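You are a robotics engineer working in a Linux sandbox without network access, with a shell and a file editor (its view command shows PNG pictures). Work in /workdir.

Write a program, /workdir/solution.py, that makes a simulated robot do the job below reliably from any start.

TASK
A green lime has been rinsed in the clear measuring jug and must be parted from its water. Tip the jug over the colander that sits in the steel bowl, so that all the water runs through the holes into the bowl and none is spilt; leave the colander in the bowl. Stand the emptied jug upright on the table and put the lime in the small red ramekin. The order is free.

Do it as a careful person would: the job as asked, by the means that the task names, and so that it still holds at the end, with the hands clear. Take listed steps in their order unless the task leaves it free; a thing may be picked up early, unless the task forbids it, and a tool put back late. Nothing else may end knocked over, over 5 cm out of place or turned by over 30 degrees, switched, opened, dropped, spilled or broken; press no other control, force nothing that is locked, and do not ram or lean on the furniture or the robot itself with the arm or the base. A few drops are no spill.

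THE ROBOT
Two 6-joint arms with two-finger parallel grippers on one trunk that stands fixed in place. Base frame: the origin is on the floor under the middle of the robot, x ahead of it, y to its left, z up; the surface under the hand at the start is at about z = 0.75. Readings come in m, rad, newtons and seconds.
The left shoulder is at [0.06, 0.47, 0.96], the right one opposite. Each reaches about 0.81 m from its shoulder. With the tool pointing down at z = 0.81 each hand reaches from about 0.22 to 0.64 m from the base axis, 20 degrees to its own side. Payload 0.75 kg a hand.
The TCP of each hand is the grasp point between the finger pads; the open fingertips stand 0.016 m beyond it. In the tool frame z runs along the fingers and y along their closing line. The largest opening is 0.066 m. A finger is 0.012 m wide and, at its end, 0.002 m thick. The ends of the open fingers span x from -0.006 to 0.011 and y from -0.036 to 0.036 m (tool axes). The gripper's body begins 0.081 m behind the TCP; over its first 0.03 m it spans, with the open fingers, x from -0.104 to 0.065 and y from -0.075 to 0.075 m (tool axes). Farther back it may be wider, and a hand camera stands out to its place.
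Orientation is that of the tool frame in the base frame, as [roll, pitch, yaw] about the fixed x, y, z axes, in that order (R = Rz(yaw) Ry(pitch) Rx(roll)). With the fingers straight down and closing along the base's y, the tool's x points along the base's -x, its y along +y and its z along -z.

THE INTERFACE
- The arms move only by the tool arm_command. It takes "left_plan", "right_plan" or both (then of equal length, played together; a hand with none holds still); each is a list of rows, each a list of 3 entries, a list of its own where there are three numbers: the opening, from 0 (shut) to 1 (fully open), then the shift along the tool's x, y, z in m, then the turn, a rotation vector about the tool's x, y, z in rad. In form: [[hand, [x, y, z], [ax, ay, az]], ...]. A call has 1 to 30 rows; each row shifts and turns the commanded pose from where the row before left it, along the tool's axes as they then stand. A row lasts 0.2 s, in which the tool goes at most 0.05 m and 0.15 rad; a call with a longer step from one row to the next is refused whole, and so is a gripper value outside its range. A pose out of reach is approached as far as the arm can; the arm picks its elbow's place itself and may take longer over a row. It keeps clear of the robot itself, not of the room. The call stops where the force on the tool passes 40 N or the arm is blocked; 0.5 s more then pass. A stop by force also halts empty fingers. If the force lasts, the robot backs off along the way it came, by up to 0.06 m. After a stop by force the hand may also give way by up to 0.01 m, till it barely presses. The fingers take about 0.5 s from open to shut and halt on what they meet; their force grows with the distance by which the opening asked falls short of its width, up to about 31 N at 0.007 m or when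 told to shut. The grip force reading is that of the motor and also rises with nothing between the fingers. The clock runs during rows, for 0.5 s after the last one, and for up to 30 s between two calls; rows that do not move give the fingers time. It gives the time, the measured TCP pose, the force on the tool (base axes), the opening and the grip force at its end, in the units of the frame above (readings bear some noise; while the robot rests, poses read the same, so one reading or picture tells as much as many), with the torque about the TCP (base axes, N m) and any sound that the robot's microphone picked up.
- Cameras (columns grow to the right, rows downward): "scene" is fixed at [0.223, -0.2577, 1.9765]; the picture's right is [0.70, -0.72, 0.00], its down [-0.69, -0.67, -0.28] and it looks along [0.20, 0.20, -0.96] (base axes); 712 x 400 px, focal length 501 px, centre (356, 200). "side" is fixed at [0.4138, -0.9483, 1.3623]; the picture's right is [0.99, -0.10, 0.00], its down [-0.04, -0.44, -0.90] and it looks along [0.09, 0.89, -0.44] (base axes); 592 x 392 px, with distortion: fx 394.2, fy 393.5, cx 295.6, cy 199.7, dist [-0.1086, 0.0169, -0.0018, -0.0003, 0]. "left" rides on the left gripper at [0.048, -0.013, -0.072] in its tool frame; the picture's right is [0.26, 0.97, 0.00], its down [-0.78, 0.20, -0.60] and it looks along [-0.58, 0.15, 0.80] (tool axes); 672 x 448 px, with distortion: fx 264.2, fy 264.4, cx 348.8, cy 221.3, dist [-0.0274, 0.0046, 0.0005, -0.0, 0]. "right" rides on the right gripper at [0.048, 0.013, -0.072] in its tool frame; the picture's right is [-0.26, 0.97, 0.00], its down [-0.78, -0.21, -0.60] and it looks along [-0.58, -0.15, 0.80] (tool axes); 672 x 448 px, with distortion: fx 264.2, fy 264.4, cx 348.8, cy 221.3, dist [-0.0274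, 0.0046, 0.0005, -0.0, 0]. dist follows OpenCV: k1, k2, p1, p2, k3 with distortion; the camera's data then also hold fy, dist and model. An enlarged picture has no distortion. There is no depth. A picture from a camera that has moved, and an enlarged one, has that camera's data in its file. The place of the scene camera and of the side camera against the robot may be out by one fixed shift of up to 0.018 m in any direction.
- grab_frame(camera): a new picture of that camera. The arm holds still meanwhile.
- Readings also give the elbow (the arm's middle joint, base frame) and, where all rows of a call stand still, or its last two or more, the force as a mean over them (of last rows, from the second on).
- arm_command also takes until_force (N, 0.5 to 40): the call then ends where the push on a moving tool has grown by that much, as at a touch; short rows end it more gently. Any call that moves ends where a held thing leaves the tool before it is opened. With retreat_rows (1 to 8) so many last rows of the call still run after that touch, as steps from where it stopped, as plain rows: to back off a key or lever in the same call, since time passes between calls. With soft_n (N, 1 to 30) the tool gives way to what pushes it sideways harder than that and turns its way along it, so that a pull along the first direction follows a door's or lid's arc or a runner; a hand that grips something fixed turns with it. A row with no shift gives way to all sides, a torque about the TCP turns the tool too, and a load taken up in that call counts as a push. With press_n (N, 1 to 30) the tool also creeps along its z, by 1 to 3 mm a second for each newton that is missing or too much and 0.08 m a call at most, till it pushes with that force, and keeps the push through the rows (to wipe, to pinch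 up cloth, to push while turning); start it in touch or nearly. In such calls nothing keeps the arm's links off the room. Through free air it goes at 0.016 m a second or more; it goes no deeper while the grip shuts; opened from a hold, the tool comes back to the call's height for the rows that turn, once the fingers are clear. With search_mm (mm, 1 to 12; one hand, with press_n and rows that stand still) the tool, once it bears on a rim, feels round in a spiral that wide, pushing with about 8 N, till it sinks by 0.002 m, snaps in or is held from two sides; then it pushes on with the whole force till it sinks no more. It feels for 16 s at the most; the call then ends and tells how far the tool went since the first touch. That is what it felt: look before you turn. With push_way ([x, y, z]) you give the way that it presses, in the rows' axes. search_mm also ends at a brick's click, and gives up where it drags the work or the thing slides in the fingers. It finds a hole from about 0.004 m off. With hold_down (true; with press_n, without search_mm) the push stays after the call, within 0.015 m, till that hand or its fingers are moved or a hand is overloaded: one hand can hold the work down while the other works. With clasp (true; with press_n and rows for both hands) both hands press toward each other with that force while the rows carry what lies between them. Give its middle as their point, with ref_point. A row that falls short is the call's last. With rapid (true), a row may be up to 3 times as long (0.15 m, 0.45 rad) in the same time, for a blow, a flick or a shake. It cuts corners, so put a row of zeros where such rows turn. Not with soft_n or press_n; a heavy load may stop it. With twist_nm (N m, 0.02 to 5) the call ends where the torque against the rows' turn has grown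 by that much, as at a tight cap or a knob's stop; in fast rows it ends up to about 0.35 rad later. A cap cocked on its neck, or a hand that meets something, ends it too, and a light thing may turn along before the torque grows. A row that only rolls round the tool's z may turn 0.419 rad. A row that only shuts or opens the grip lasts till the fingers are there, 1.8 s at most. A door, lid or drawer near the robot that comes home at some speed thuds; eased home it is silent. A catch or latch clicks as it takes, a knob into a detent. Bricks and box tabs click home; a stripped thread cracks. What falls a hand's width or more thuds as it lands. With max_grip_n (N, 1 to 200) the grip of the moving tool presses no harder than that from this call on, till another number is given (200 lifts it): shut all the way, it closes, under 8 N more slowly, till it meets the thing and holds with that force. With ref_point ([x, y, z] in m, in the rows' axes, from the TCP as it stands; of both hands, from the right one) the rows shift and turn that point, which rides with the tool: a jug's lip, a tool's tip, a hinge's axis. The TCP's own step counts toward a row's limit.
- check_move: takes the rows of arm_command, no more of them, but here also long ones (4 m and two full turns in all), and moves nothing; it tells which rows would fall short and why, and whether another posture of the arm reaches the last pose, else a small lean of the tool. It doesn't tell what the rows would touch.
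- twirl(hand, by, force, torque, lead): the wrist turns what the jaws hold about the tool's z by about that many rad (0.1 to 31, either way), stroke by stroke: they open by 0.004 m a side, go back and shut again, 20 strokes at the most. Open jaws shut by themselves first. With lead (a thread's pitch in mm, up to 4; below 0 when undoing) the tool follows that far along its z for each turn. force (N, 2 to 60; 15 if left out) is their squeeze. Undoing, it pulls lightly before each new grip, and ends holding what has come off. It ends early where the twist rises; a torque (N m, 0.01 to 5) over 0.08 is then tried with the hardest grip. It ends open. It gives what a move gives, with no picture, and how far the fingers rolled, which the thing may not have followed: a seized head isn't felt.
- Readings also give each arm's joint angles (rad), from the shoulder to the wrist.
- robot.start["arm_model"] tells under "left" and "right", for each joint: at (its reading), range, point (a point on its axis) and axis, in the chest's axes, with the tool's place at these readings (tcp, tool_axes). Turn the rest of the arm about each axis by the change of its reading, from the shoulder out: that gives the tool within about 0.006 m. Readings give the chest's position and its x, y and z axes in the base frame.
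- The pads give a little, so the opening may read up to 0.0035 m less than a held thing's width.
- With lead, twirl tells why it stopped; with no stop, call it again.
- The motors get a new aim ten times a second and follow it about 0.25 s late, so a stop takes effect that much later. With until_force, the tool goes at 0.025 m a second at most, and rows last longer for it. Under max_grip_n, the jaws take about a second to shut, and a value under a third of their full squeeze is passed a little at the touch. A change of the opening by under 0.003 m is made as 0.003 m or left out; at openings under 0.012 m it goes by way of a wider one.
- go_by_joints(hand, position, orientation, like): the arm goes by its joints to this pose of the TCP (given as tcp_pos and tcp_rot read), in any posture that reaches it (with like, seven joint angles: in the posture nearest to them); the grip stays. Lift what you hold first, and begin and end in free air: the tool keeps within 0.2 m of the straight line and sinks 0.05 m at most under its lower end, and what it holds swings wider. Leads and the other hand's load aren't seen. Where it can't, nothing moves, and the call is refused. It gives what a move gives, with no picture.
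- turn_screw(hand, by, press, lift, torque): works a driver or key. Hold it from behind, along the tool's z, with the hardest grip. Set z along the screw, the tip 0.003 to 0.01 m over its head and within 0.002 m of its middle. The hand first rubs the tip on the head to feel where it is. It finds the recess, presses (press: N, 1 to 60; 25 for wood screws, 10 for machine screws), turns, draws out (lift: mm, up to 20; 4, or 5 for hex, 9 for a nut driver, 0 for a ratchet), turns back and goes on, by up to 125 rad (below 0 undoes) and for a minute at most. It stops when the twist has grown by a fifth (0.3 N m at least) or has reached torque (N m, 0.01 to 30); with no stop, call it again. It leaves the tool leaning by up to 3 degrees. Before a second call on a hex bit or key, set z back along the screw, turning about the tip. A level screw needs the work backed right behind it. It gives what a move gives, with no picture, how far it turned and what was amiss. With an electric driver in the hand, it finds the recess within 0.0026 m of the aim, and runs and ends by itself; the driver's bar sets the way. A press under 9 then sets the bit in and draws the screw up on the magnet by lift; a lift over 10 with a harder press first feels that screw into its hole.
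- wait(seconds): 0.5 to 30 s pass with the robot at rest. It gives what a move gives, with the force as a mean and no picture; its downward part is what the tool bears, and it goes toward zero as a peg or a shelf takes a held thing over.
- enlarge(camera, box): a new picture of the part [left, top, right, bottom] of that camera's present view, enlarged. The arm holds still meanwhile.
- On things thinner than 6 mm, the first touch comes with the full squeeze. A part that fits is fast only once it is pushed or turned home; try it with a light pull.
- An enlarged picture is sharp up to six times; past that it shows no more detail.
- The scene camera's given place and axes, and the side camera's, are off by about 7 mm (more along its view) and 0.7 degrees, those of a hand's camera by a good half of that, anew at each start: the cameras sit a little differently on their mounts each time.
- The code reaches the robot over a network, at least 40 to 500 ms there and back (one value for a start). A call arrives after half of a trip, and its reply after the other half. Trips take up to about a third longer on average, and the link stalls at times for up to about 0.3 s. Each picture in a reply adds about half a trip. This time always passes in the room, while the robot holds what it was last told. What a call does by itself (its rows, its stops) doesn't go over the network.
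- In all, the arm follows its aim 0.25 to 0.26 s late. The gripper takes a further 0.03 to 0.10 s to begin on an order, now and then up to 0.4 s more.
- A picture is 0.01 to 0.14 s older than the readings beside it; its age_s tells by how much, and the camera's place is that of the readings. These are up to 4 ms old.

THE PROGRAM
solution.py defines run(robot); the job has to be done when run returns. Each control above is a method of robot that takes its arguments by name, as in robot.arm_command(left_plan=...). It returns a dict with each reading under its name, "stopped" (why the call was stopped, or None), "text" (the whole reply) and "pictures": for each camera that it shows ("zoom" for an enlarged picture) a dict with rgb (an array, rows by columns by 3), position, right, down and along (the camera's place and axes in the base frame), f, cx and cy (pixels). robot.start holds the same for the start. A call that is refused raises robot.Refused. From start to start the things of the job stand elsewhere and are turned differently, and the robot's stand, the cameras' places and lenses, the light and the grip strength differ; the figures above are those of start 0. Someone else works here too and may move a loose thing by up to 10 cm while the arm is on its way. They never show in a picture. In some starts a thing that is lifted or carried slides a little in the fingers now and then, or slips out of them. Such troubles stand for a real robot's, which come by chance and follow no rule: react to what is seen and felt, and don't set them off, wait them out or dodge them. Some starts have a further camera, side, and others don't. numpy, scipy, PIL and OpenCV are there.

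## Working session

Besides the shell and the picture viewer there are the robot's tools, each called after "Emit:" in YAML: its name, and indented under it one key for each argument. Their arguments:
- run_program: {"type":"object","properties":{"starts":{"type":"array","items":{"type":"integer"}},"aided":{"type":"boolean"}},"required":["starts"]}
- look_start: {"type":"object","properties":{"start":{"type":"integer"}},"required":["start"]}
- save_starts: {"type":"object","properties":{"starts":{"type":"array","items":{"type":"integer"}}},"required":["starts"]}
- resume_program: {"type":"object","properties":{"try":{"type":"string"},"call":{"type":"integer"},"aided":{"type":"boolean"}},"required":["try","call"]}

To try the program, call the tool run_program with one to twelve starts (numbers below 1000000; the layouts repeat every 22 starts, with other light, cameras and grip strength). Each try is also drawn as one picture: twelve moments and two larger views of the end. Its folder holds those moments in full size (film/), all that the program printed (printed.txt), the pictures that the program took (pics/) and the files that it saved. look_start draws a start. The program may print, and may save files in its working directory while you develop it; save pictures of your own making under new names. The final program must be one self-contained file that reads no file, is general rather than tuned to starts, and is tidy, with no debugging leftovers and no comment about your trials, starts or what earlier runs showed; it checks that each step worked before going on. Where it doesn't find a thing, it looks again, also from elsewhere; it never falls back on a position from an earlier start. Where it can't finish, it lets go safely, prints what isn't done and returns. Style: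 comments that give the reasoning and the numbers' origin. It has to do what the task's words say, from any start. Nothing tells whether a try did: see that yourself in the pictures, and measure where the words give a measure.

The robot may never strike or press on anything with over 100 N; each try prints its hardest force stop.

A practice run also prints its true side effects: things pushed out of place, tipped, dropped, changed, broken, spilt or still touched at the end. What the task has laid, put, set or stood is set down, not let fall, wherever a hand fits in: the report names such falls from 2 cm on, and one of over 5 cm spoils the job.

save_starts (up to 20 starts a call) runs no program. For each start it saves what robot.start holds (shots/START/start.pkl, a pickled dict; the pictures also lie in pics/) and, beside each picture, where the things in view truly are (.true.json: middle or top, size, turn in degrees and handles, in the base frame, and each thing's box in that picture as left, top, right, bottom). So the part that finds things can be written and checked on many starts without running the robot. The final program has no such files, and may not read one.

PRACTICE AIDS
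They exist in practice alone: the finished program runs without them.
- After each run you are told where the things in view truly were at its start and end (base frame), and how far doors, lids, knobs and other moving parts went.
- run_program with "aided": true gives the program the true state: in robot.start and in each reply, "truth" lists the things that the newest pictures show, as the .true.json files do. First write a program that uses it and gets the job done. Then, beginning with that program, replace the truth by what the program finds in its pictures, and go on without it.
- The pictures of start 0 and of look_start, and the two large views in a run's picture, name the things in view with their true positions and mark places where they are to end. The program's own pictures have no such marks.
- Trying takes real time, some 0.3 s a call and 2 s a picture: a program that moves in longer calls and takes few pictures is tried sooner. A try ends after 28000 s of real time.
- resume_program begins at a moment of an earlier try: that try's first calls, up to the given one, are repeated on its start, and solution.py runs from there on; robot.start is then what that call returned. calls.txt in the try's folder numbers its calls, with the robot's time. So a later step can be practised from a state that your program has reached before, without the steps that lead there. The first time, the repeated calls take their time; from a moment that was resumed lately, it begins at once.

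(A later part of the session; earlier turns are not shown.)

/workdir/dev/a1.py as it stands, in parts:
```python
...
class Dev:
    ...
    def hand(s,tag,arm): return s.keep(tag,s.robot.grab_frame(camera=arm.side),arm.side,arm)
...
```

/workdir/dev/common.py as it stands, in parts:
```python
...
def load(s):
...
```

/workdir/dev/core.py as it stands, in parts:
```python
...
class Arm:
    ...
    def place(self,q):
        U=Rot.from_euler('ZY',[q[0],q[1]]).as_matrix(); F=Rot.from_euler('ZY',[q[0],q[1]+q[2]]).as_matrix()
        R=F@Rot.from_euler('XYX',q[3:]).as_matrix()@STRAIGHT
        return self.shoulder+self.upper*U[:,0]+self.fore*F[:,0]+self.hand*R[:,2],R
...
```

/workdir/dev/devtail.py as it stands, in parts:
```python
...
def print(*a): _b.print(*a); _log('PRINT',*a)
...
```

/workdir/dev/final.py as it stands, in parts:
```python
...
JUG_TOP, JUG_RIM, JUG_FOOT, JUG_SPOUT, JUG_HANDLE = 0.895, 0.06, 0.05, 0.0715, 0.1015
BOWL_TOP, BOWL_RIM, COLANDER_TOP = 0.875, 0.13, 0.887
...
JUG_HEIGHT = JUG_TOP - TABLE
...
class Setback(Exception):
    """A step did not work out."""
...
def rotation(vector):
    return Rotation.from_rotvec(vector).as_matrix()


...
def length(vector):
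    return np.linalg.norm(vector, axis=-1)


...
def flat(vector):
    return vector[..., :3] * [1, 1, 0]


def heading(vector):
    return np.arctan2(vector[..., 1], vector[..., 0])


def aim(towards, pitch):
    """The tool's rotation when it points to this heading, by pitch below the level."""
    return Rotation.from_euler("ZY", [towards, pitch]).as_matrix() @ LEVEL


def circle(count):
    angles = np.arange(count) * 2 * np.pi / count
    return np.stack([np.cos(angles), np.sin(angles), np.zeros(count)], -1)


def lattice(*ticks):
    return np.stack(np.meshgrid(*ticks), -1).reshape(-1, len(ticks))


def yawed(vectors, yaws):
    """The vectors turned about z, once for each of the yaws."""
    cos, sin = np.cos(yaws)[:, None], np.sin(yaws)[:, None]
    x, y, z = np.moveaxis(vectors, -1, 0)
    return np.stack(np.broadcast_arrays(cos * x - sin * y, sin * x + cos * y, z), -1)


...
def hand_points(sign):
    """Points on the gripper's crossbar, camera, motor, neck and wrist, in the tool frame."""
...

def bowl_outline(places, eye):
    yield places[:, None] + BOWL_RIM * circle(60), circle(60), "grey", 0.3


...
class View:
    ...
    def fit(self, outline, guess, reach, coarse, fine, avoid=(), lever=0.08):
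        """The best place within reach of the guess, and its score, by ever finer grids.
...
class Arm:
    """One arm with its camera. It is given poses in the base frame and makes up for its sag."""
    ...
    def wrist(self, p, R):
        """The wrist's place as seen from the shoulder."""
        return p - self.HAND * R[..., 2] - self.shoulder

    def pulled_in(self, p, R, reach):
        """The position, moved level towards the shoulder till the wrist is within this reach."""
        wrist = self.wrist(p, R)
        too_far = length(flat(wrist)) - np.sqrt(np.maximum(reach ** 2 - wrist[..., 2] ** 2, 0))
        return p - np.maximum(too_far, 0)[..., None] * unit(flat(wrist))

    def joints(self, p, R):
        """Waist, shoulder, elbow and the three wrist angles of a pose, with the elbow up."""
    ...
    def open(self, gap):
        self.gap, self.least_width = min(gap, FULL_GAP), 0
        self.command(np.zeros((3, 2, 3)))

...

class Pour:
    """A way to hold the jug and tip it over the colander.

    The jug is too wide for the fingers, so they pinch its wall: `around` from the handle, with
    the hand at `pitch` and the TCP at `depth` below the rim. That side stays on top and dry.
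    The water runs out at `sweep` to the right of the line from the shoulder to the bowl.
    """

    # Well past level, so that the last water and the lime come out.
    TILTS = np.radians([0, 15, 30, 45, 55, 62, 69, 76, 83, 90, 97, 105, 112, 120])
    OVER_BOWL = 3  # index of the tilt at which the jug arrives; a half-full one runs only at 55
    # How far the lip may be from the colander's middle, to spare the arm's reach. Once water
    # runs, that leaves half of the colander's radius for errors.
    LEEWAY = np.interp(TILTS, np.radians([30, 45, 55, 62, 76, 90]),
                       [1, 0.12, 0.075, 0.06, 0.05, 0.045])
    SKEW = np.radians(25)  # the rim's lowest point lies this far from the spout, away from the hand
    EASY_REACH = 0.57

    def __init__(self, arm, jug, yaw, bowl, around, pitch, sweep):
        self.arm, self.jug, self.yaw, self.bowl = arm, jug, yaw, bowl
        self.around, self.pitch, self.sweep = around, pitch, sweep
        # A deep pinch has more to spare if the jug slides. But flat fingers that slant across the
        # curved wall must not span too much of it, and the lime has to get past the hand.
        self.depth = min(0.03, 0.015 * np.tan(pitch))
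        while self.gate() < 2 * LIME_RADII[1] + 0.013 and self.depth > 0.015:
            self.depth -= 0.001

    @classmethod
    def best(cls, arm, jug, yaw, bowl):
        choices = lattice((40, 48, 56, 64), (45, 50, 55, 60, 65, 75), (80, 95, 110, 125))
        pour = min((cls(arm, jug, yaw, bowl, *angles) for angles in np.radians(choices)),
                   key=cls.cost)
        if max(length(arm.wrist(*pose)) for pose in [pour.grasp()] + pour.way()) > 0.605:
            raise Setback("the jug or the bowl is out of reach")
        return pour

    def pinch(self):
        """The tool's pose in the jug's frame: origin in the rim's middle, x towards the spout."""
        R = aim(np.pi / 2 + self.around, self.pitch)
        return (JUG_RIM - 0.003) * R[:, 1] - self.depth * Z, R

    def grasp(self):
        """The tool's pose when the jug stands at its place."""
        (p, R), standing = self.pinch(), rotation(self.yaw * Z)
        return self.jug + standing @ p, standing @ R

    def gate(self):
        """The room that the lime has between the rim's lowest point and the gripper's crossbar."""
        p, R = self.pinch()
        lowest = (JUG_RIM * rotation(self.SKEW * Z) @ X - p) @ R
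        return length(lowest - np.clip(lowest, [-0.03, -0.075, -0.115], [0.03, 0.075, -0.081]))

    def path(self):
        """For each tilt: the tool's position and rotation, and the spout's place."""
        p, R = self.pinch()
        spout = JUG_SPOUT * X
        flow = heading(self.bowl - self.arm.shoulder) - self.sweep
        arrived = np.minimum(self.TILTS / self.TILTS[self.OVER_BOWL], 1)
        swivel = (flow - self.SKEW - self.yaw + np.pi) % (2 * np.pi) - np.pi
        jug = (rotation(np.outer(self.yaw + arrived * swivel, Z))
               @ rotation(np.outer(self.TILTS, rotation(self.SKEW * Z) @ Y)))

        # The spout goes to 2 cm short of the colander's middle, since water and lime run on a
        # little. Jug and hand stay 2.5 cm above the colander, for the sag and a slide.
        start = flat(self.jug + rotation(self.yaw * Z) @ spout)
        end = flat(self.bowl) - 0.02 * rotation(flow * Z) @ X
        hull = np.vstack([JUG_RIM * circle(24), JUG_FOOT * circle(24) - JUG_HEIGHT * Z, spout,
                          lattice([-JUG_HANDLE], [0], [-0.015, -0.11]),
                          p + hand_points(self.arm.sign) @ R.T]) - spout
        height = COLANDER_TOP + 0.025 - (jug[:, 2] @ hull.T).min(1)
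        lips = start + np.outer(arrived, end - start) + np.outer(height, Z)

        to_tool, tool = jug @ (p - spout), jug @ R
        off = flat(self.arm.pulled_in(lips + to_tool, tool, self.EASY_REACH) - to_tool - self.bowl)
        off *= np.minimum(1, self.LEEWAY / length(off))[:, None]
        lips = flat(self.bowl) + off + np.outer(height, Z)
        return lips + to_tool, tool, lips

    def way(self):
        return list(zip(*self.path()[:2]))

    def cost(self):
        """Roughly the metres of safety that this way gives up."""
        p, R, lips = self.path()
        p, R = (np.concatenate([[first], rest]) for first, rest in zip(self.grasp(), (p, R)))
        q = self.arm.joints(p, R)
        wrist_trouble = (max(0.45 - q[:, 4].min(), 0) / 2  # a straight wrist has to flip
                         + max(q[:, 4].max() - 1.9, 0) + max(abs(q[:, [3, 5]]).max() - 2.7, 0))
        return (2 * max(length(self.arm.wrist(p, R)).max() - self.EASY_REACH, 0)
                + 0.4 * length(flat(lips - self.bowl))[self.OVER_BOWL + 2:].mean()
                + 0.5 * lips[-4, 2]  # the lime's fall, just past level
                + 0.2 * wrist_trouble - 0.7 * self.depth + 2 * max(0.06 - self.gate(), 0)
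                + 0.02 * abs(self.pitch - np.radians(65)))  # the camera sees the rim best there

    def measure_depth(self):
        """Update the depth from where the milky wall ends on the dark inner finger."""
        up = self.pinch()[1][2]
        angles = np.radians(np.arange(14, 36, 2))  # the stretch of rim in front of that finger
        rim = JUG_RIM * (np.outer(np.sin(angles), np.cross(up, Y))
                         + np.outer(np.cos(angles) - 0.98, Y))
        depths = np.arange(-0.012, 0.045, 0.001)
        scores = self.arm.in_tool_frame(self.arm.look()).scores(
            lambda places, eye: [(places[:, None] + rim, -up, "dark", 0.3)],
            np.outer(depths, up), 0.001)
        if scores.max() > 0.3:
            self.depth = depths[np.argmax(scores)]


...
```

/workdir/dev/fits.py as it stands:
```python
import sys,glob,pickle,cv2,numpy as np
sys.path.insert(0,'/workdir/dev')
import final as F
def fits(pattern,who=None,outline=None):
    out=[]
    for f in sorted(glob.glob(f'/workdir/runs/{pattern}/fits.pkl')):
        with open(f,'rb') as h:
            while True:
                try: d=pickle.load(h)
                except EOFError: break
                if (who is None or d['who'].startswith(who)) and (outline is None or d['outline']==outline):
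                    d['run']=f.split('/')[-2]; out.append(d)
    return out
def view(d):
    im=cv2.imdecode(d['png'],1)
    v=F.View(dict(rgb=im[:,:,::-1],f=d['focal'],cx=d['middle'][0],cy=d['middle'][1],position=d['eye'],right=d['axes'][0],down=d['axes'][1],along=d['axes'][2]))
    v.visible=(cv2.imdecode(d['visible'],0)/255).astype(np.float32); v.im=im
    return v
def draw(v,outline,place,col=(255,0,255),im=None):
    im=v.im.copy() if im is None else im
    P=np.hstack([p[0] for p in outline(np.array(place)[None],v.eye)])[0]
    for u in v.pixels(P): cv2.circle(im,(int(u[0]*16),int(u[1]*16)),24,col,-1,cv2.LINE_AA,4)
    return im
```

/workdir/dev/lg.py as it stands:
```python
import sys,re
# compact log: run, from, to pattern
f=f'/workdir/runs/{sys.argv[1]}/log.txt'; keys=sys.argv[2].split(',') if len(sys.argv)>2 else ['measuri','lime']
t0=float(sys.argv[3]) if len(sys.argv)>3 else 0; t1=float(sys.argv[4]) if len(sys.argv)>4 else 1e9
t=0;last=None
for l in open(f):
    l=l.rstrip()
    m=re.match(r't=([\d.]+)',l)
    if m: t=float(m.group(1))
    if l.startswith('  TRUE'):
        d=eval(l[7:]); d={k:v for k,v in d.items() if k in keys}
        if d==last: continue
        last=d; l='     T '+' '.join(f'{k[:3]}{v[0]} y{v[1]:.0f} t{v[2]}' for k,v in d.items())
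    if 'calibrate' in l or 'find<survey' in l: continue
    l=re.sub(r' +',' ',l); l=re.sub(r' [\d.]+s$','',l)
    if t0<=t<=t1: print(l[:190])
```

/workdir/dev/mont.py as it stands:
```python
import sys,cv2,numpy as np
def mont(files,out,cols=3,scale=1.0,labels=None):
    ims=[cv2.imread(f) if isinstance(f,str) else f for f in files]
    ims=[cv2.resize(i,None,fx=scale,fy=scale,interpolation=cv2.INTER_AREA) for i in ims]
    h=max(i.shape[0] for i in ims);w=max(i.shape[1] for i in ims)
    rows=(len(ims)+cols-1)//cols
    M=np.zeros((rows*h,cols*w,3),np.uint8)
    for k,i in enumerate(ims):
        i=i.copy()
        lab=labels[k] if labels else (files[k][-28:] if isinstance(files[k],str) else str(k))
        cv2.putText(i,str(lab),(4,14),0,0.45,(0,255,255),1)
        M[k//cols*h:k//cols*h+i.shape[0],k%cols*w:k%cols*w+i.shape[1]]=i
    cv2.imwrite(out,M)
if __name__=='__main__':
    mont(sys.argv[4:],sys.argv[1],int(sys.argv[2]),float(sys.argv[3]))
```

View /tmp/m.png

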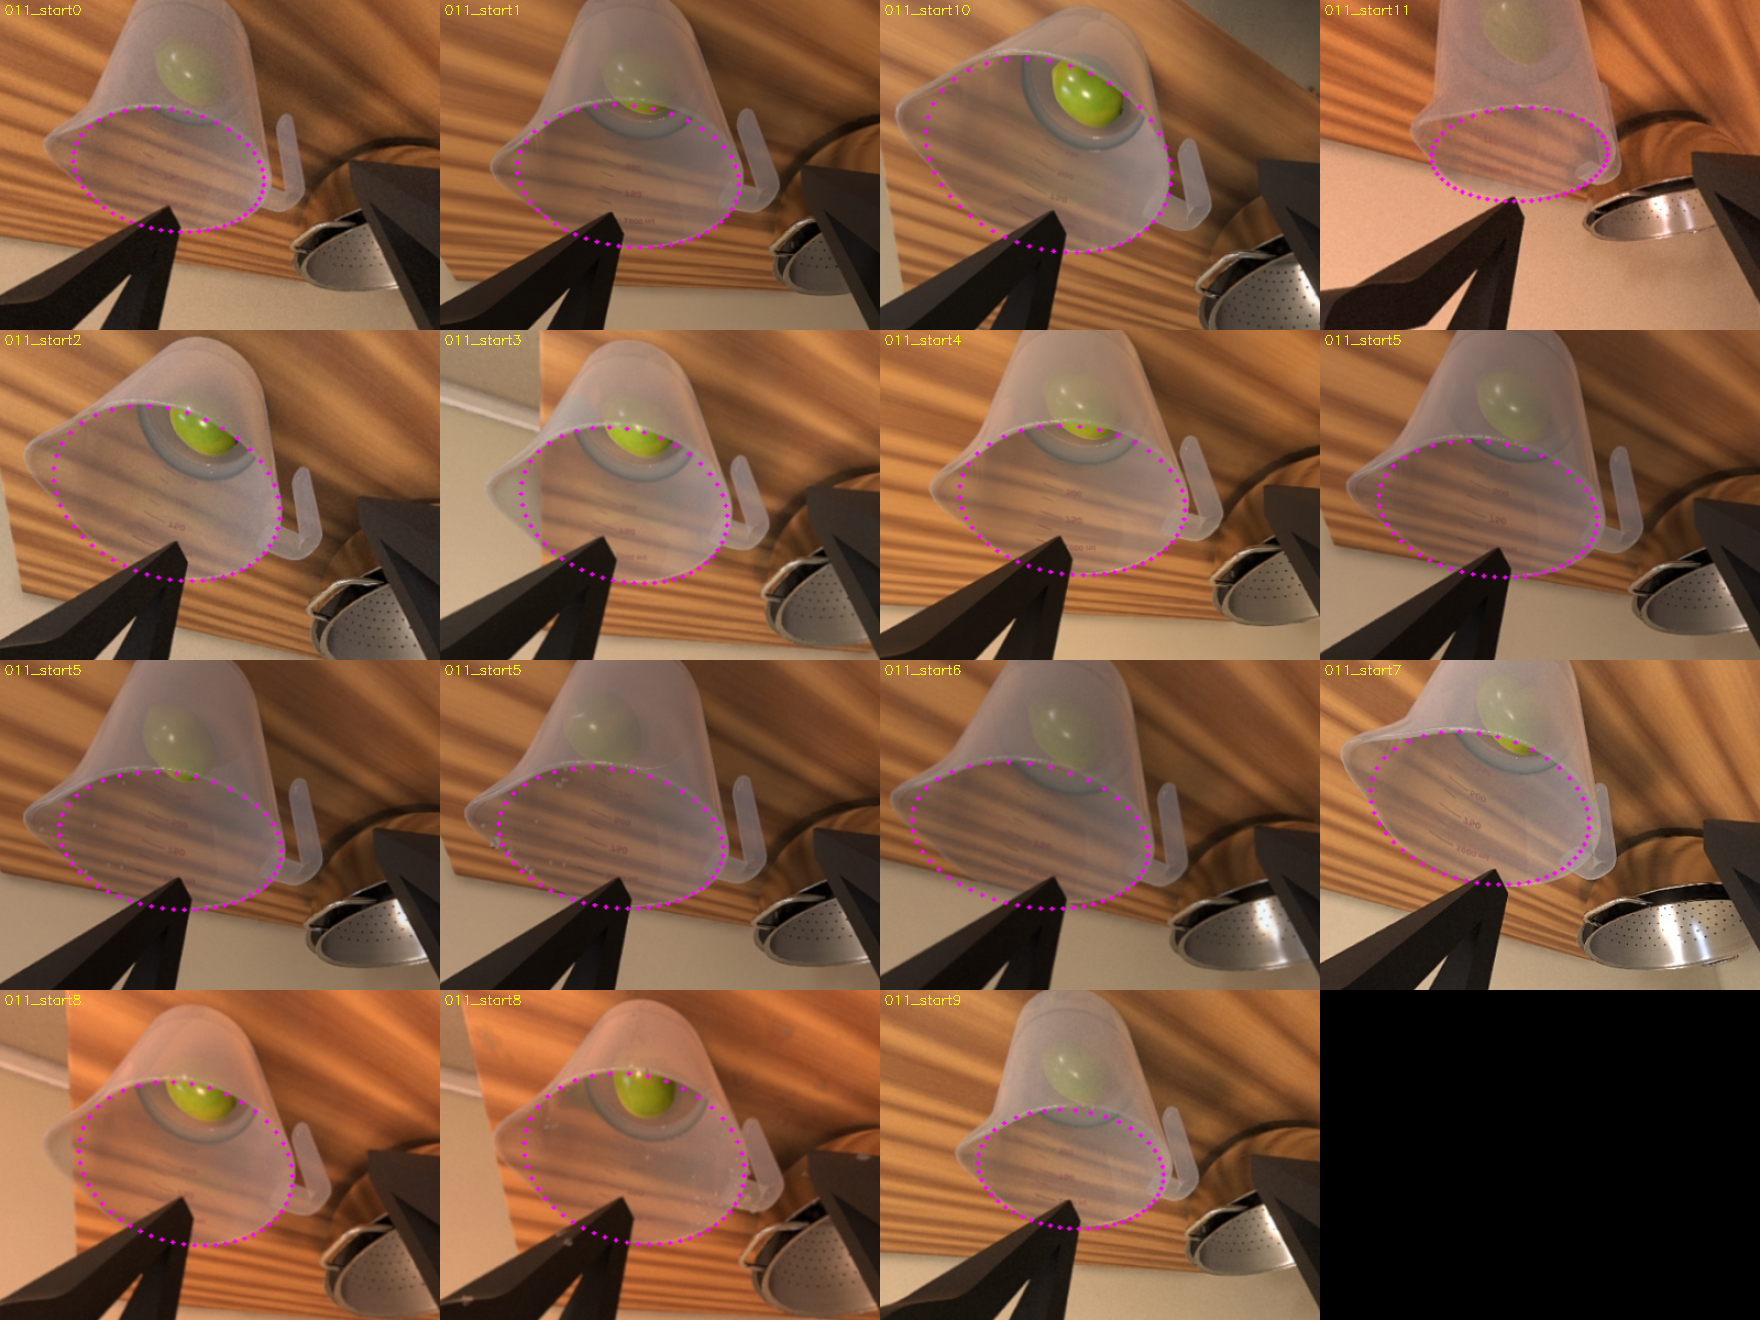

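```bash
cd /workdir; cat dev/t11.py; cp dev/final.py dev/final_v1.py; python - <<'E'
s=open('dev/final.py').read()
a=s.index('class Pour:'); b=s.index('    def measure_depth(self):')
s=s[:a]+'''class Pour:
    """A way to hold the jug and tip it over the colander.

    The jug is too wide for the fingers, so they pinch its wall: `around` from the handle, with
    the hand at `pitch` and the TCP at `depth` below the rim. That side stays on top and dry.
    The water runs out at `sweep` to the right of the line from the shoulder to the bowl. When it
    is out, the jug turns about its own axis by `roll`, so that the lime passes beside the hand.
    """

    # Well past level, so that the last water and the lime come out.
    TILTS = np.radians([0, 15, 30, 45, 55, 62, 69, 76, 83, 90, 97, 105, 112, 120])
    OVER_BOWL = 3  # index of the tilt at which the jug arrives; a half-full one runs only at 55
    ROLLED = np.clip((TILTS - np.radians(83)) / np.radians(37), 0, 1)  # the wall is level at 86
    # How far the lip may be from the colander's middle, to spare the arm's reach. Once water
    # runs, that leaves half of the colander's radius for errors.
    LEEWAY = np.interp(TILTS, np.radians([30, 45, 55, 62, 76, 90]),
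                       [1, 0.12, 0.075, 0.06, 0.05, 0.045])
    # The wall's lowest line lies this far from the spout, away from the hand. Up to 33 degrees,
    # the spout still reaches lower than the rest of the rim.
    SKEW = np.radians(25)
    EASY_REACH = 0.57

    def __init__(self, arm, jug, yaw, bowl, around, pitch, sweep, roll):
        self.arm, self.jug, self.yaw, self.bowl = arm, jug, yaw, bowl
        self.around, self.pitch, self.sweep, self.roll = around, pitch, sweep, roll
        # A deep pinch has more to spare if the jug slides. But flat fingers that slant across the
        # curved wall must not span too much of it.
        self.depth = min(0.026, 0.015 * np.tan(pitch))

    @classmethod
    def best(cls, arm, jug, yaw, bowl):
        choices = lattice((40, 48, 56, 64), (50, 55, 60, 65, 75), (80, 95, 110, 125), (20, 35))
        pour = min((cls(arm, jug, yaw, bowl, *angles) for angles in np.radians(choices)),
                   key=cls.cost)
        if max(length(arm.wrist(*pose)) for pose in [pour.grasp()] + pour.way()) > 0.605:
            raise Setback("the jug or the bowl is out of reach")
        return pour

    def pinch(self):
        """The tool's pose in the jug's frame: origin in the rim's middle, x towards the spout."""
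        R = aim(np.pi / 2 + self.around, self.pitch)
        return (JUG_RIM - 0.003) * R[:, 1] - self.depth * Z, R

    def grasp(self):
        """The tool's pose when the jug stands at its place."""
        (p, R), standing = self.pinch(), rotation(self.yaw * Z)
        return self.jug + standing @ p, standing @ R

    def gate(self):
        """The room that the lime has in the end between the rim and the gripper's crossbar."""
        p, R = self.pinch()
        lowest = (JUG_RIM * rotation((self.SKEW + self.roll) * Z) @ X - p) @ R
        return length(lowest - np.clip(lowest, [-0.03, -0.075, -0.115], [0.03, 0.075, -0.081]))

    def path(self):
        """For each tilt: the tool's position and rotation, and the place of the lip that pours."""
        p, R = self.pinch()
        flow = heading(self.bowl - self.arm.shoulder) - self.sweep
        arrived = np.minimum(self.TILTS / self.TILTS[self.OVER_BOWL], 1)
        swivel = (flow - self.SKEW - self.yaw + np.pi) % (2 * np.pi) - np.pi
        skews = self.SKEW + self.roll * self.ROLLED
        jug = Rotation.from_euler("ZYZ", np.stack(
            [self.yaw + self.SKEW + arrived * swivel, self.TILTS, -skews], -1)).as_matrix()
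        # The lip is the spout for the water, and more and more the wall's lowest line for the lime.
        spout, lowest = JUG_SPOUT * X, JUG_RIM * yawed(X, skews)[:, 0]
        lip = spout + np.minimum(2 * self.ROLLED, 1)[:, None] * (lowest - spout)
        lip = (jug @ lip[..., None])[..., 0]

        # It goes to 2 cm short of the colander's middle, since water and lime run on a little.
        # Jug and hand stay 2.5 cm above the colander, for the sag and a slide.
        start = flat(self.jug + lip[0])
        end = flat(self.bowl) - 0.02 * rotation(flow * Z) @ X
        hull = np.vstack([JUG_RIM * circle(24), JUG_FOOT * circle(24) - JUG_HEIGHT * Z, spout,
                          lattice([-JUG_HANDLE], [0], [-0.015, -0.11]),
                          p + hand_points(self.arm.sign) @ R.T])
        height = COLANDER_TOP + 0.025 + lip[:, 2] - (jug[:, 2] @ hull.T).min(1)
        lips = start + np.outer(arrived, end - start) + np.outer(height, Z)

        to_tool, tool = jug @ p - lip, jug @ R
        off = flat(self.arm.pulled_in(lips + to_tool, tool, self.EASY_REACH) - to_tool - self.bowl)
        off *= np.minimum(1, self.LEEWAY / length(off))[:, None]
        lips = flat(self.bowl) + off + np.outer(height, Z)
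        return lips + to_tool, tool, lips

    def way(self):
        return list(zip(*self.path()[:2]))

    def cost(self):
        """Roughly the metres of safety that this way gives up."""
        p, R, lips = self.path()
        p, R = (np.concatenate([[first], rest]) for first, rest in zip(self.grasp(), (p, R)))
        q = self.arm.joints(p, R)
        wrist_trouble = (max(0.45 - q[:, 4].min(), 0) / 2  # a straight wrist has to flip
                         + max(q[:, 4].max() - 1.9, 0) + max(abs(q[:, [3, 5]]).max() - 2.7, 0))
        # The lime is 56 mm long, and the jug's weight bends the pinch by a centimetre at the gate.
        return (2 * max(length(self.arm.wrist(p, R)).max() - self.EASY_REACH, 0)
                + 0.4 * length(flat(lips - self.bowl))[self.OVER_BOWL + 2:].mean()
                + 0.5 * lips[-4, 2]  # the lime's fall, just past level
                + 0.2 * wrist_trouble - 0.7 * self.depth + 2 * max(0.075 - self.gate(), 0)
                + 0.02 * abs(self.pitch - np.radians(65)))  # the camera sees the rim best there

'''+s[b:]
open('dev/final.py','w').write(s)
E
cat > dev/t11.py <<'E'
import sys,time; sys.path.insert(0,'/workdir/dev')
from common import load
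from final import *
np.set_printoptions(precision=3,suppress=True,linewidth=220)
class Rb: Refused=Exception
for s in range(22):
    d,T,B=load(s); r=Rb(); r.start=d; arm=Arm(r,'right')
    jug=np.array(T['measuring jug']['centre'])+[0,-0.015,0]; jug[2]=JUG_TOP
    bowl=jug+[0.04,0.28,-0.02]
    t=time.time(); P=Pour.best(arm,jug,-np.pi/2,bowl); t=time.time()-t
    p,R,lips=P.path(); q=arm.joints(p,R); qg=arm.joints(*P.grasp()); r_=P.roll; P.roll=0; g0=P.gate(); P.roll=r_
    print(s,jug[:2],np.degrees([P.around,P.pitch,P.sweep,P.roll]),'depth %.3f gate %.3f/%.3f'%(P.depth,g0,P.gate()),'D',np.round(1000*length(arm.wrist(p,R))[[3,6,9,11,13]]),'off',np.round(1000*length(flat(lips-bowl))[[4,6,9,11,13]]),'z',np.round(1000*lips[[6,9,11,13],2]),'q4 %.2f %.2f..%.2f q3 %.1f..%.1f q5 %.1f..%.1f'%(qg[4],q[:,4].min(),q[:,4].max(),q[:,3].min(),q[:,3].max(),q[:,5].min(),q[:,5].max()),'%.1fs'%t)
E
python dev/t11.py
```

```text
from common import *
import time,types
exec(open('final.py').read())
np.set_printoptions(precision=3,suppress=True,linewidth=200)
for s in range(22):
    d,T,B=load(s); robot=types.SimpleNamespace(start=d); t=time.time()
    R_=Arm(robot,'right')
    j=np.array(T['measuring jug']['centre']); j=flat(j)-0.015*Y+JUG_TOP*Z; b=flat(np.array(T['steel mixing bowl']['centre']))+BOWL_TOP*Z
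    t=time.time();P=Pour.best(R_,j,-np.pi/2,b); p,R,l=P.path(); q=R_.joints(p,R)
    print(s,j[:2],np.degrees([P.around,P.pitch,P.sweep]),'depth %.3f gate %.3f'%(P.depth,P.gate()),'D %.3f'%length(R_.wrist(p,R)).max(),'off',length(flat(l-b))[[4,6,9,13]],'lipz',l[[6,9,10],2],'q4 %.2f %.2f'%(q[:,4].min(),R_.joints(*P.grasp())[4]),'%.1fs'%(time.time()-t))
0 [ 0.38  -0.193] [ 40.  65. 125.  35.] depth 0.026 gate 0.065/0.076 D [570. 570. 537. 515. 521.] off [36. 18. 20. 20. 20.] z [950. 912. 912. 914.] q4 0.45 0.59..1.14 q3 -0.1..2.3 q5 -0.8..0.4 0.2s
1 [ 0.38  -0.198] [ 40.  65. 125.  35.] depth 0.026 gate 0.065/0.076 D [570. 570. 533. 511. 517.] off [32. 19. 20. 20. 20.] z [950. 912. 912. 914.] q4 0.44 0.60..1.15 q3 -0.1..2.4 q5 -0.8..0.4 0.2s
2 [ 0.384 -0.25 ] [ 40.  65. 110.  35.] depth 0.026 gate 0.065/0.076 D [570. 547. 522. 507. 522.] off [19. 20. 20. 20. 20.] z [950. 912. 912. 914.] q4 0.39 0.87..1.36 q3 -0.0..2.1 q5 -0.7..0.1 0.2s
3 [ 0.38  -0.342] [56. 65. 80. 35.] depth 0.026 gate 0.056/0.073 D [524. 515. 514. 509. 530.] off [20. 20. 20. 20. 20.] z [950. 912. 912. 920.] q4 0.47 1.06..1.83 q3 0.3..1.9 q5 -1.0..-0.2 0.2s
4 [ 0.38  -0.204] [ 40.  65. 125.  35.] depth 0.026 gate 0.065/0.076 D [570. 567. 528. 506. 512.] off [28. 20. 20. 20. 20.] z [950. 912. 912. 914.] q4 0.43 0.59..1.16 q3 -0.1..2.4 q5 -0.8..0.4 0.2s
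5 [ 0.467 -0.25 ] [ 40.  65. 125.  35.] depth 0.026 gate 0.065/0.076 D [570. 570. 545. 522. 529.] off [43. 17. 20. 20. 20.] z [950. 912. 912. 914.] q4 0.47 0.59..1.12 q3 0.0..2.3 q5 -0.7..0.4 0.2s
6 [ 0.482 -0.2  ] [ 56.  60. 125.  35.] depth 0.026 gate 0.055/0.074 D [570. 570. 570. 548. 549.] off [55. 29. 19. 20. 20.] z [950. 912. 912. 918.] q4 0.45 0.54..1.01 q3 0.2..2.6 q5 -1.2..-0.1 0.2s
7 [ 0.38  -0.125] [ 56.  65. 125.  35.] depth 0.026 gate 0.056/0.073 D [570. 570. 570. 561. 564.] off [71. 41. 19. 20. 20.] z [950. 912. 912. 920.] q4 0.49 0.63..1.05 q3 0.0..2.5 q5 -1.1..0.0 0.2s
8 [ 0.43  -0.267] [ 48.  65. 110.  35.] depth 0.026 gate 0.060/0.075 D [570. 554. 530. 513. 526.] off [19. 20. 20. 20. 20.] z [950. 912. 912. 917.] q4 0.43 0.90..1.36 q3 0.1..2.2 q5 -0.9..-0.2 0.2s
9 [ 0.38  -0.131] [ 48.  65. 125.  35.] depth 0.026 gate 0.060/0.075 D [570. 570. 570. 560. 565.] off [75. 43. 18. 20. 20.] z [950. 912. 912. 917.] q4 0.50 0.61..1.02 q3 -0.1..2.4 q5 -0.9..0.2 0.2s
10 [ 0.431 -0.3  ] [48. 65. 95. 35.] depth 0.026 gate 0.060/0.075 D [570. 553. 542. 532. 552.] off [20. 20. 20. 20. 20.] z [950. 912. 912. 917.] q4 0.44 0.98..1.54 q3 0.2..2.0 q5 -0.8..-0.1 0.2s
11 [ 0.541 -0.2  ] [ 64.  55. 125.  35.] depth 0.021 gate 0.051/0.074 D [570. 570. 570. 570. 570.] off [74. 51. 29. 18. 18.] z [950. 915. 912. 923.] q4 0.57 0.50..0.98 q3 0.4..2.7 q5 -1.5..-0.4 0.2s
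12 [ 0.38 -0.34] [56. 65. 80. 35.] depth 0.026 gate 0.056/0.073 D [526. 517. 515. 510. 531.] off [20. 20. 20. 20. 20.] z [950. 912. 912. 920.] q4 0.47 1.05..1.83 q3 0.3..1.9 q5 -1.0..-0.2 0.2s
13 [ 0.43 -0.24] [ 40.  65. 125.  35.] depth 0.026 gate 0.065/0.076 D [570. 567. 529. 506. 513.] off [29. 20. 20. 20. 20.] z [950. 912. 912. 914.] q4 0.44 0.59..1.16 q3 0.0..2.4 q5 -0.8..0.4 0.2s
14 [ 0.366 -0.25 ] [ 40.  65. 110.  35.] depth 0.026 gate 0.065/0.076 D [570. 537. 511. 496. 512.] off [20. 20. 20. 20. 20.] z [950. 912. 912. 914.] q4 0.38 0.86..1.38 q3 -0.1..2.1 q5 -0.8..0.1 0.2s
15 [ 0.43  -0.176] [ 48.  65. 125.  35.] depth 0.026 gate 0.060/0.075 D [570. 570. 570. 550. 554.] off [65. 33. 19. 20. 20.] z [950. 912. 912. 917.] q4 0.49 0.61..1.06 q3 0.0..2.4 q5 -0.9..0.2 0.2s
16 [ 0.344 -0.2  ] [ 40.  65. 110.  35.] depth 0.026 gate 0.065/0.076 D [570. 566. 541. 526. 541.] off [25. 20. 20. 20. 20.] z [950. 912. 912. 914.] q4 0.43 0.88..1.32 q3 -0.1..2.1 q5 -0.7..0.3 0.2s
17 [ 0.38  -0.179] [ 40.  65. 125.  35.] depth 0.026 gate 0.065/0.076 D [570. 570. 549. 527. 533.] off [47. 18. 20. 20. 20.] z [950. 912. 912. 914.] q4 0.47 0.59..1.10 q3 -0.1..2.3 q5 -0.7..0.4 0.1s
18 [ 0.38  -0.282] [48. 65. 95. 35.] depth 0.026 gate 0.060/0.075 D [561. 535. 523. 514. 533.] off [20. 20. 20. 20. 20.] z [950. 912. 912. 917.] q4 0.38 0.96..1.58 q3 0.1..2.0 q5 -0.9..-0.1 0.1s
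19 [ 0.478 -0.25 ] [ 40.  65. 125.  35.] depth 0.026 gate 0.065/0.076 D [570. 570. 552. 529. 536.] off [50. 20. 20. 20. 20.] z [950. 912. 912. 914.] q4 0.49 0.59..1.10 q3 0.1..2.3 q5 -0.7..0.4 0.1s
20 [ 0.43  -0.335] [48. 65. 95. 35.] depth 0.026 gate 0.060/0.075 D [554. 528. 516. 507. 527.] off [20. 20. 20. 20. 20.] z [950. 912. 912. 917.] q4 0.45 1.00..1.59 q3 0.2..2.0 q5 -0.9..-0.2 0.1s
21 [ 0.377 -0.35 ] [48. 65. 80. 35.] depth 0.026 gate 0.060/0.075 D [520. 510. 510. 509. 533.] off [20. 20. 20. 20. 20.] z [950. 912. 912. 917.] q4 0.41 1.02..1.82 q3 0.2..1.9 q5 -0.9..-0.0 0.1s
```

```bash
cd /workdir; for s in 1 2 4 5 6 7 8 9 10 11; do echo "== $s"; python dev/lg.py 011_start$s lime 0 1000 | grep -E "look_closely|take_lime<serve lime|PLAN|place_lime<serve (lime|ram)|GRIP left" | sed -E 's/_outline//; s/<serve//; s/FIT v[0-9]+ //' | awk '{printf "%s |",$0} END{print ""}' | sed -E 's/\[[-0-9. ]+\] score/s/g; s/look_closely<take_lime lime/C/g; s/place_lime ramekin/R/g; s/take_lime lime/L/g; s/GRIP left/G/g' ; grep "place_lime<serve lime" runs/011_start$s/log.txt | cut -c1-100; done
cat > dev/t14.py <<'E'
from fits import *
from final import *
from mont import mont
np.set_printoptions(precision=1,suppress=True,linewidth=200)
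D=fits('011*','look_into_jug','jug_outline'); ims=[];out=[]
for d in D:
    v=view(d); p,s=v.fit(jug_outline,[*d['place'],0],[0.003,0.003,0,np.pi],0.003,0.0015)
    e=(np.degrees(p[3])-d['truth']['measuring jug']['yaw']+360)%360-180
    out.append('%s %.0f (%.2f)'%(d['run'][9:],e,d['score'])); ims.append(draw(v,jug_outline,p)[:280,170:480])
print(out); mont(ims,'/tmp/m.png',7,0.85,[d['run'] for d in D])
E
cd dev; python t14.py
```

```text
== 1
 L s 0.48 err [-15. -4. 0.] | L s 0.57 err [12. 5. 0.] | PLAN body 0.016 fingers 0.005 D 0.539 lean 14 roll -7 pref 0.002 | C s 0.43 err [ 8. 3. -1.] | PLAN body 0.016 fingers 0.005 D 0.537 lean 14 roll -7 pref 0.002 | C s 0.39 err [ 7. 2. -2.] | G 0.0 0.0428 13.8 | PLAN body 0.083 fingers 0.027 D 0.202 lean 0 roll -0 pref 0.000 | R s 0.48 err [ 1. 11. 0.] | R s 0.56 err [-1. 9. -7.] | place_lime lime s 0.38 | PLAN body 0.085 fingers 0.019 D 0.233 lean 7 roll 0 pref 0.005 | R s 0.44 err [ 4. 7. -1.] | R s 0.45 err [4. 3. 1.] | G 0.0508 0.0507 0.2 |
  FIT v24 place_lime<serve lime_outline [ 0.0015  0.      0.002  -0.0938] score 0.38  0.0s
== 2
 L s 0.47 err [ 1. -28. 0.] | L s 0.63 err [10. -3. 0.] | PLAN body 0.020 fingers 0.007 D 0.568 lean 14 roll -114 pref 0.002 | C s 0.53 err [ 3. -4. 4.] | PLAN body 0.019 fingers 0.007 D 0.564 lean 14 roll -114 pref 0.002 | C s 0.54 err [ 1. -4. 2.] | G 0.0 0.0445 13.9 | PLAN body 0.113 fingers 0.027 D 0.280 lean 0 roll -0 pref 0.000 | R s 0.49 err [ 2. 14. 0.] | R s 0.56 err [ 1. 11. -6.] | place_lime lime s 0.46 | PLAN body 0.109 fingers 0.023 D 0.269 lean 0 roll -0 pref 0.000 | R s 0.51 err [ 2. 7. -4.] | R s 0.50 err [ 1. 4. -1.] | G 0.0525 0.0524 0.4 |
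  FIT v24 place_lime<serve lime_outline [0.     0.     0.0095 0.    ] score 0.46  0.0s
== 4
 L s 0.40 err [-2. -8. 1.] | L s 0.63 err [-14. -1. 1.] | PLAN body 0.026 fingers 0.002 D 0.511 lean 21 roll -123 pref 0.005 | C s 0.46 err [-8. 3. -0.] | PLAN body 0.026 fingers 0.002 D 0.512 lean 21 roll -123 pref 0.005 | C s 0.49 err [-5. 4. 0.] | G 0.0 0.0446 13.5 | PLAN body 0.019 fingers 0.026 D 0.402 lean 7 roll -125 pref 0.005 | R s 0.52 err [-13. -6. 0.] | R s 0.61 err [-10. -4. -11.] | place_lime lime s 0.52 | PLAN body 0.016 fingers 0.017 D 0.371 lean 14 roll -128 pref 0.010 | R s 0.39 err [-3. -6. 1.] | R s 0.36 err [-1. -3. 1.] | G 0.0526 0.0526 0.1 |
  FIT v24 place_lime<serve lime_outline [-0.0037  0.      0.0065 -0.0938] score 0.52  0.0s
== 5
 L s 0.43 err [ -9. -12. 0.] | L s 0.50 err [ 5. -10. 0.] | PLAN body 0.005 fingers 0.002 D 0.588 lean 7 roll -132 pref 0.012 | C s 0.44 err [ 1. -9. -7.] | PLAN body 0.008 fingers 0.002 D 0.593 lean 7 roll -132 pref 0.012 | C s 0.46 err [-2. -8. -6.] | G 0.0 0.0458 11.9 | PLAN body 0.113 fingers 0.027 D 0.415 lean 0 roll -0 pref 0.000 | R s 0.47 err [10. 4. 0.] | R s 0.45 err [9. 5. 2.] | place_lime lime s 0.46 | PLAN body 0.116 fingers 0.030 D 0.427 lean 0 roll -0 pref 0.000 | R s 0.54 err [ 5. -2. 0.] | R s 0.49 err [ 2. -1. -3.] | G 0.0538 0.048 0.0 | G 0.045 0.0473 8.4 |
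  FIT v54 place_lime<serve lime_outline [-0.003   0.      0.0005  0.375 ] score 0.46  0.0s
== 6
 L s 0.55 err [ 6. -16. 0.] | L s 0.64 err [-14. -10. 0.] | PLAN body 0.014 fingers 0.005 D 0.585 lean 14 roll 7 pref 0.004 | C s 0.50 err [-3. -5. 2.] | PLAN body 0.014 fingers 0.004 D 0.590 lean 14 roll 22 pref 0.002 | C s 0.51 err [-2. -3. 2.] | G 0.0 0.0442 12.9 | PLAN body 0.113 fingers 0.027 D 0.421 lean 0 roll -0 pref 0.000 | R s 0.51 err [ 9. -15. 0.] | R s 0.57 err [ 7. -11. 11.] | place_lime lime s 0.47 | PLAN body 0.113 fingers 0.038 D 0.426 lean 0 roll -0 pref 0.000 | R s 0.61 err [ 0. -10. -2.] | R s 0.52 err [-1. -2. -4.] | G 0.0522 0.0517 0.0 |
  FIT v24 place_lime<serve lime_outline [ 0.003   0.      0.0073 -0.0938] score 0.47  0.0s
== 7
 L s 0.54 err [ 18. -18. 0.] | L s 0.61 err [-6. 5. 0.] | PLAN body 0.020 fingers 0.010 D 0.465 lean 7 roll -22 pref 0.002 | C s 0.45 err [-3. 4. 1.] | PLAN body 0.020 fingers 0.010 D 0.468 lean 7 roll -23 pref 0.002 | C s 0.45 err [-1. 4. -1.] | G 0.0 0.0432 13.6 | PLAN body 0.032 fingers 0.027 D 0.449 lean 0 roll 0 pref 0.000 | R s 0.86 err [-5. -4. 0.] | R s 0.86 err [-5. -3. 2.] | place_lime lime s 0.49 | PLAN body 0.027 fingers 0.029 D 0.422 lean 0 roll 0 pref 0.000 | R s 0.52 err [-4. -0. 0.] | R s 0.50 err [-3. 2. -2.] | G 0.0512 0.0467 0.1 | G 0.0437 0.0451 5.5 |
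  FIT v24 place_lime<serve lime_outline [-0.0008  0.      0.0035  0.0938] score 0.49  0.0s
== 8
 L s 0.51 err [13. 35. 0.] | L s 0.60 err [ 6. -4. 0.] | PLAN body 0.016 fingers 0.010 D 0.595 lean 14 roll 66 pref 0.004 | C s 0.45 err [ 2. -1. 0.] | PLAN body 0.016 fingers 0.010 D 0.590 lean 14 roll 66 pref 0.004 | C s 0.43 err [-1. -1. 0.] | G 0.0 0.0452 13.1 | PLAN body 0.032 fingers 0.027 D 0.326 lean 0 roll -0 pref 0.000 | R s 0.50 err [ 2. 12. 0.] | R s 0.67 err [ 1. 9. -8.] | place_lime lime s 0.41 | PLAN body 0.039 fingers 0.015 D 0.332 lean 0 roll -0 pref 0.000 | R s 0.47 err [ 3. 1. -1.] | R s 0.49 err [ 1. -2. 0.] | G 0.0532 0.0529 0.1 |
  FIT v34 place_lime<serve lime_outline [-0.0015  0.      0.0005  0.375 ] score 0.41  0.0s
== 9
 L s 0.50 err [-7. 6. 1.] | L s 0.58 err [-6. -6. 1.] | PLAN body 0.020 fingers 0.014 D 0.480 lean 0 roll 90 pref 0.000 | C s 0.44 err [ 1. -4. 1.] | PLAN body 0.020 fingers 0.014 D 0.483 lean 0 roll 90 pref 0.000 | C s 0.43 err [-0. -5. -1.] | G 0.0 0.0416 13.4 | PLAN body 0.023 fingers 0.027 D 0.378 lean 0 roll -120 pref 0.000 | R s 0.84 err [-2. -6. 0.] | R s 0.88 err [-1. -4. -3.] | place_lime lime s 0.46 | PLAN body 0.025 fingers 0.019 D 0.386 lean 0 roll -119 pref 0.000 | R s 0.57 err [-1. -3. -1.] | R s 0.49 err [-1. -2. -3.] | G 0.0496 0.0452 0.1 | G 0.0422 0.0434 3.8 |
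  FIT v24 place_lime<serve lime_outline [ 0.006   0.     -0.0025  0.1875] score 0.46  0.0s
== 10
 L s 0.47 err [ 2. -2. 2.] | L s 0.58 err [ -2. -14. 2.] | PLAN body 0.015 fingers 0.009 D 0.582 lean 28 roll -25 pref 0.008 | C s 0.33 err [-2. -2. 7.] | PLAN body 0.018 fingers 0.010 D 0.595 lean 21 roll -36 pref 0.004 | C s 0.33 err [-4. -2. 5.] | G 0.0 0.0434 14.0 | PLAN body 0.080 fingers 0.027 D 0.471 lean 0 roll -0 pref 0.000 | R s 0.80 err [-6. -8. 0.] | R s 0.82 err [-6. -6. 3.] | place_lime lime s 0.42 | PLAN body 0.079 fingers 0.031 D 0.459 lean 0 roll 0 pref 0.000 | R s 0.52 err [-1. -6. 1.] | R s 0.50 err [-1. -4. -1.] | G 0.0514 0.0515 0.4 |
  FIT v24 place_lime<serve lime_outline [-0.0053  0.      0.0095  0.    ] score 0.42  0.0s
== 11
 L s 0.48 err [-13. 18. 2.] | L s 0.57 err [13. 2. 2.] | PLAN body 0.003 fingers 0.008 D 0.593 lean 14 roll -3 pref 0.005 | C s 0.41 err [ 3. -2. 3.] | PLAN body 0.002 fingers 0.008 D 0.587 lean 14 roll -4 pref 0.004 | C s 0.37 err [ 2. -3. 3.] | G 0.0 0.0432 13.7 | PLAN body 0.020 fingers 0.027 D 0.548 lean 0 roll 0 pref 0.000 | R s 0.49 err [ 3. 13. 0.] | R s 0.55 err [ 3. 9. -7.] | place_lime lime s 0.46 | PLAN body 0.029 fingers 0.015 D 0.564 lean 0 roll -0 pref 0.000 | R s 0.55 err [4. 5. 0.] | R s 0.48 err [2. 2. 0.] | G 0.051 0.0508 0.1 | G 0.066 0.066 0.0 |
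  FIT v24 place_lime<serve lime_outline [-0.0015  0.      0.0005  0.2812] score 0.46  0.0s
['0 -9 (0.37)', '0 -4 (0.36)', '1 4 (0.41)', '1 1 (0.45)', '10 -5 (0.34)', '10 -5 (0.41)', '11 -5 (0.41)', '11 -1 (0.40)', '2 -3 (0.41)', '2 -4 (0.44)', '3 -167 (0.41)', '3 -86 (0.29)', '4 2 (0.37)', '4 2 (0.43)', '5 5 (0.42)', '5 -2 (0.43)', '5 -2 (0.40)', '5 -2 (0.46)', '5 -2 (0.44)', '5 5 (0.45)', '6 -7 (0.41)', '6 -10 (0.44)', '7 -7 (0.46)', '7 2 (0.48)', '8 2 (0.39)', '8 2 (0.40)', '8 2 (0.38)', '9 4 (0.35)', '9 6 (0.40)']
```

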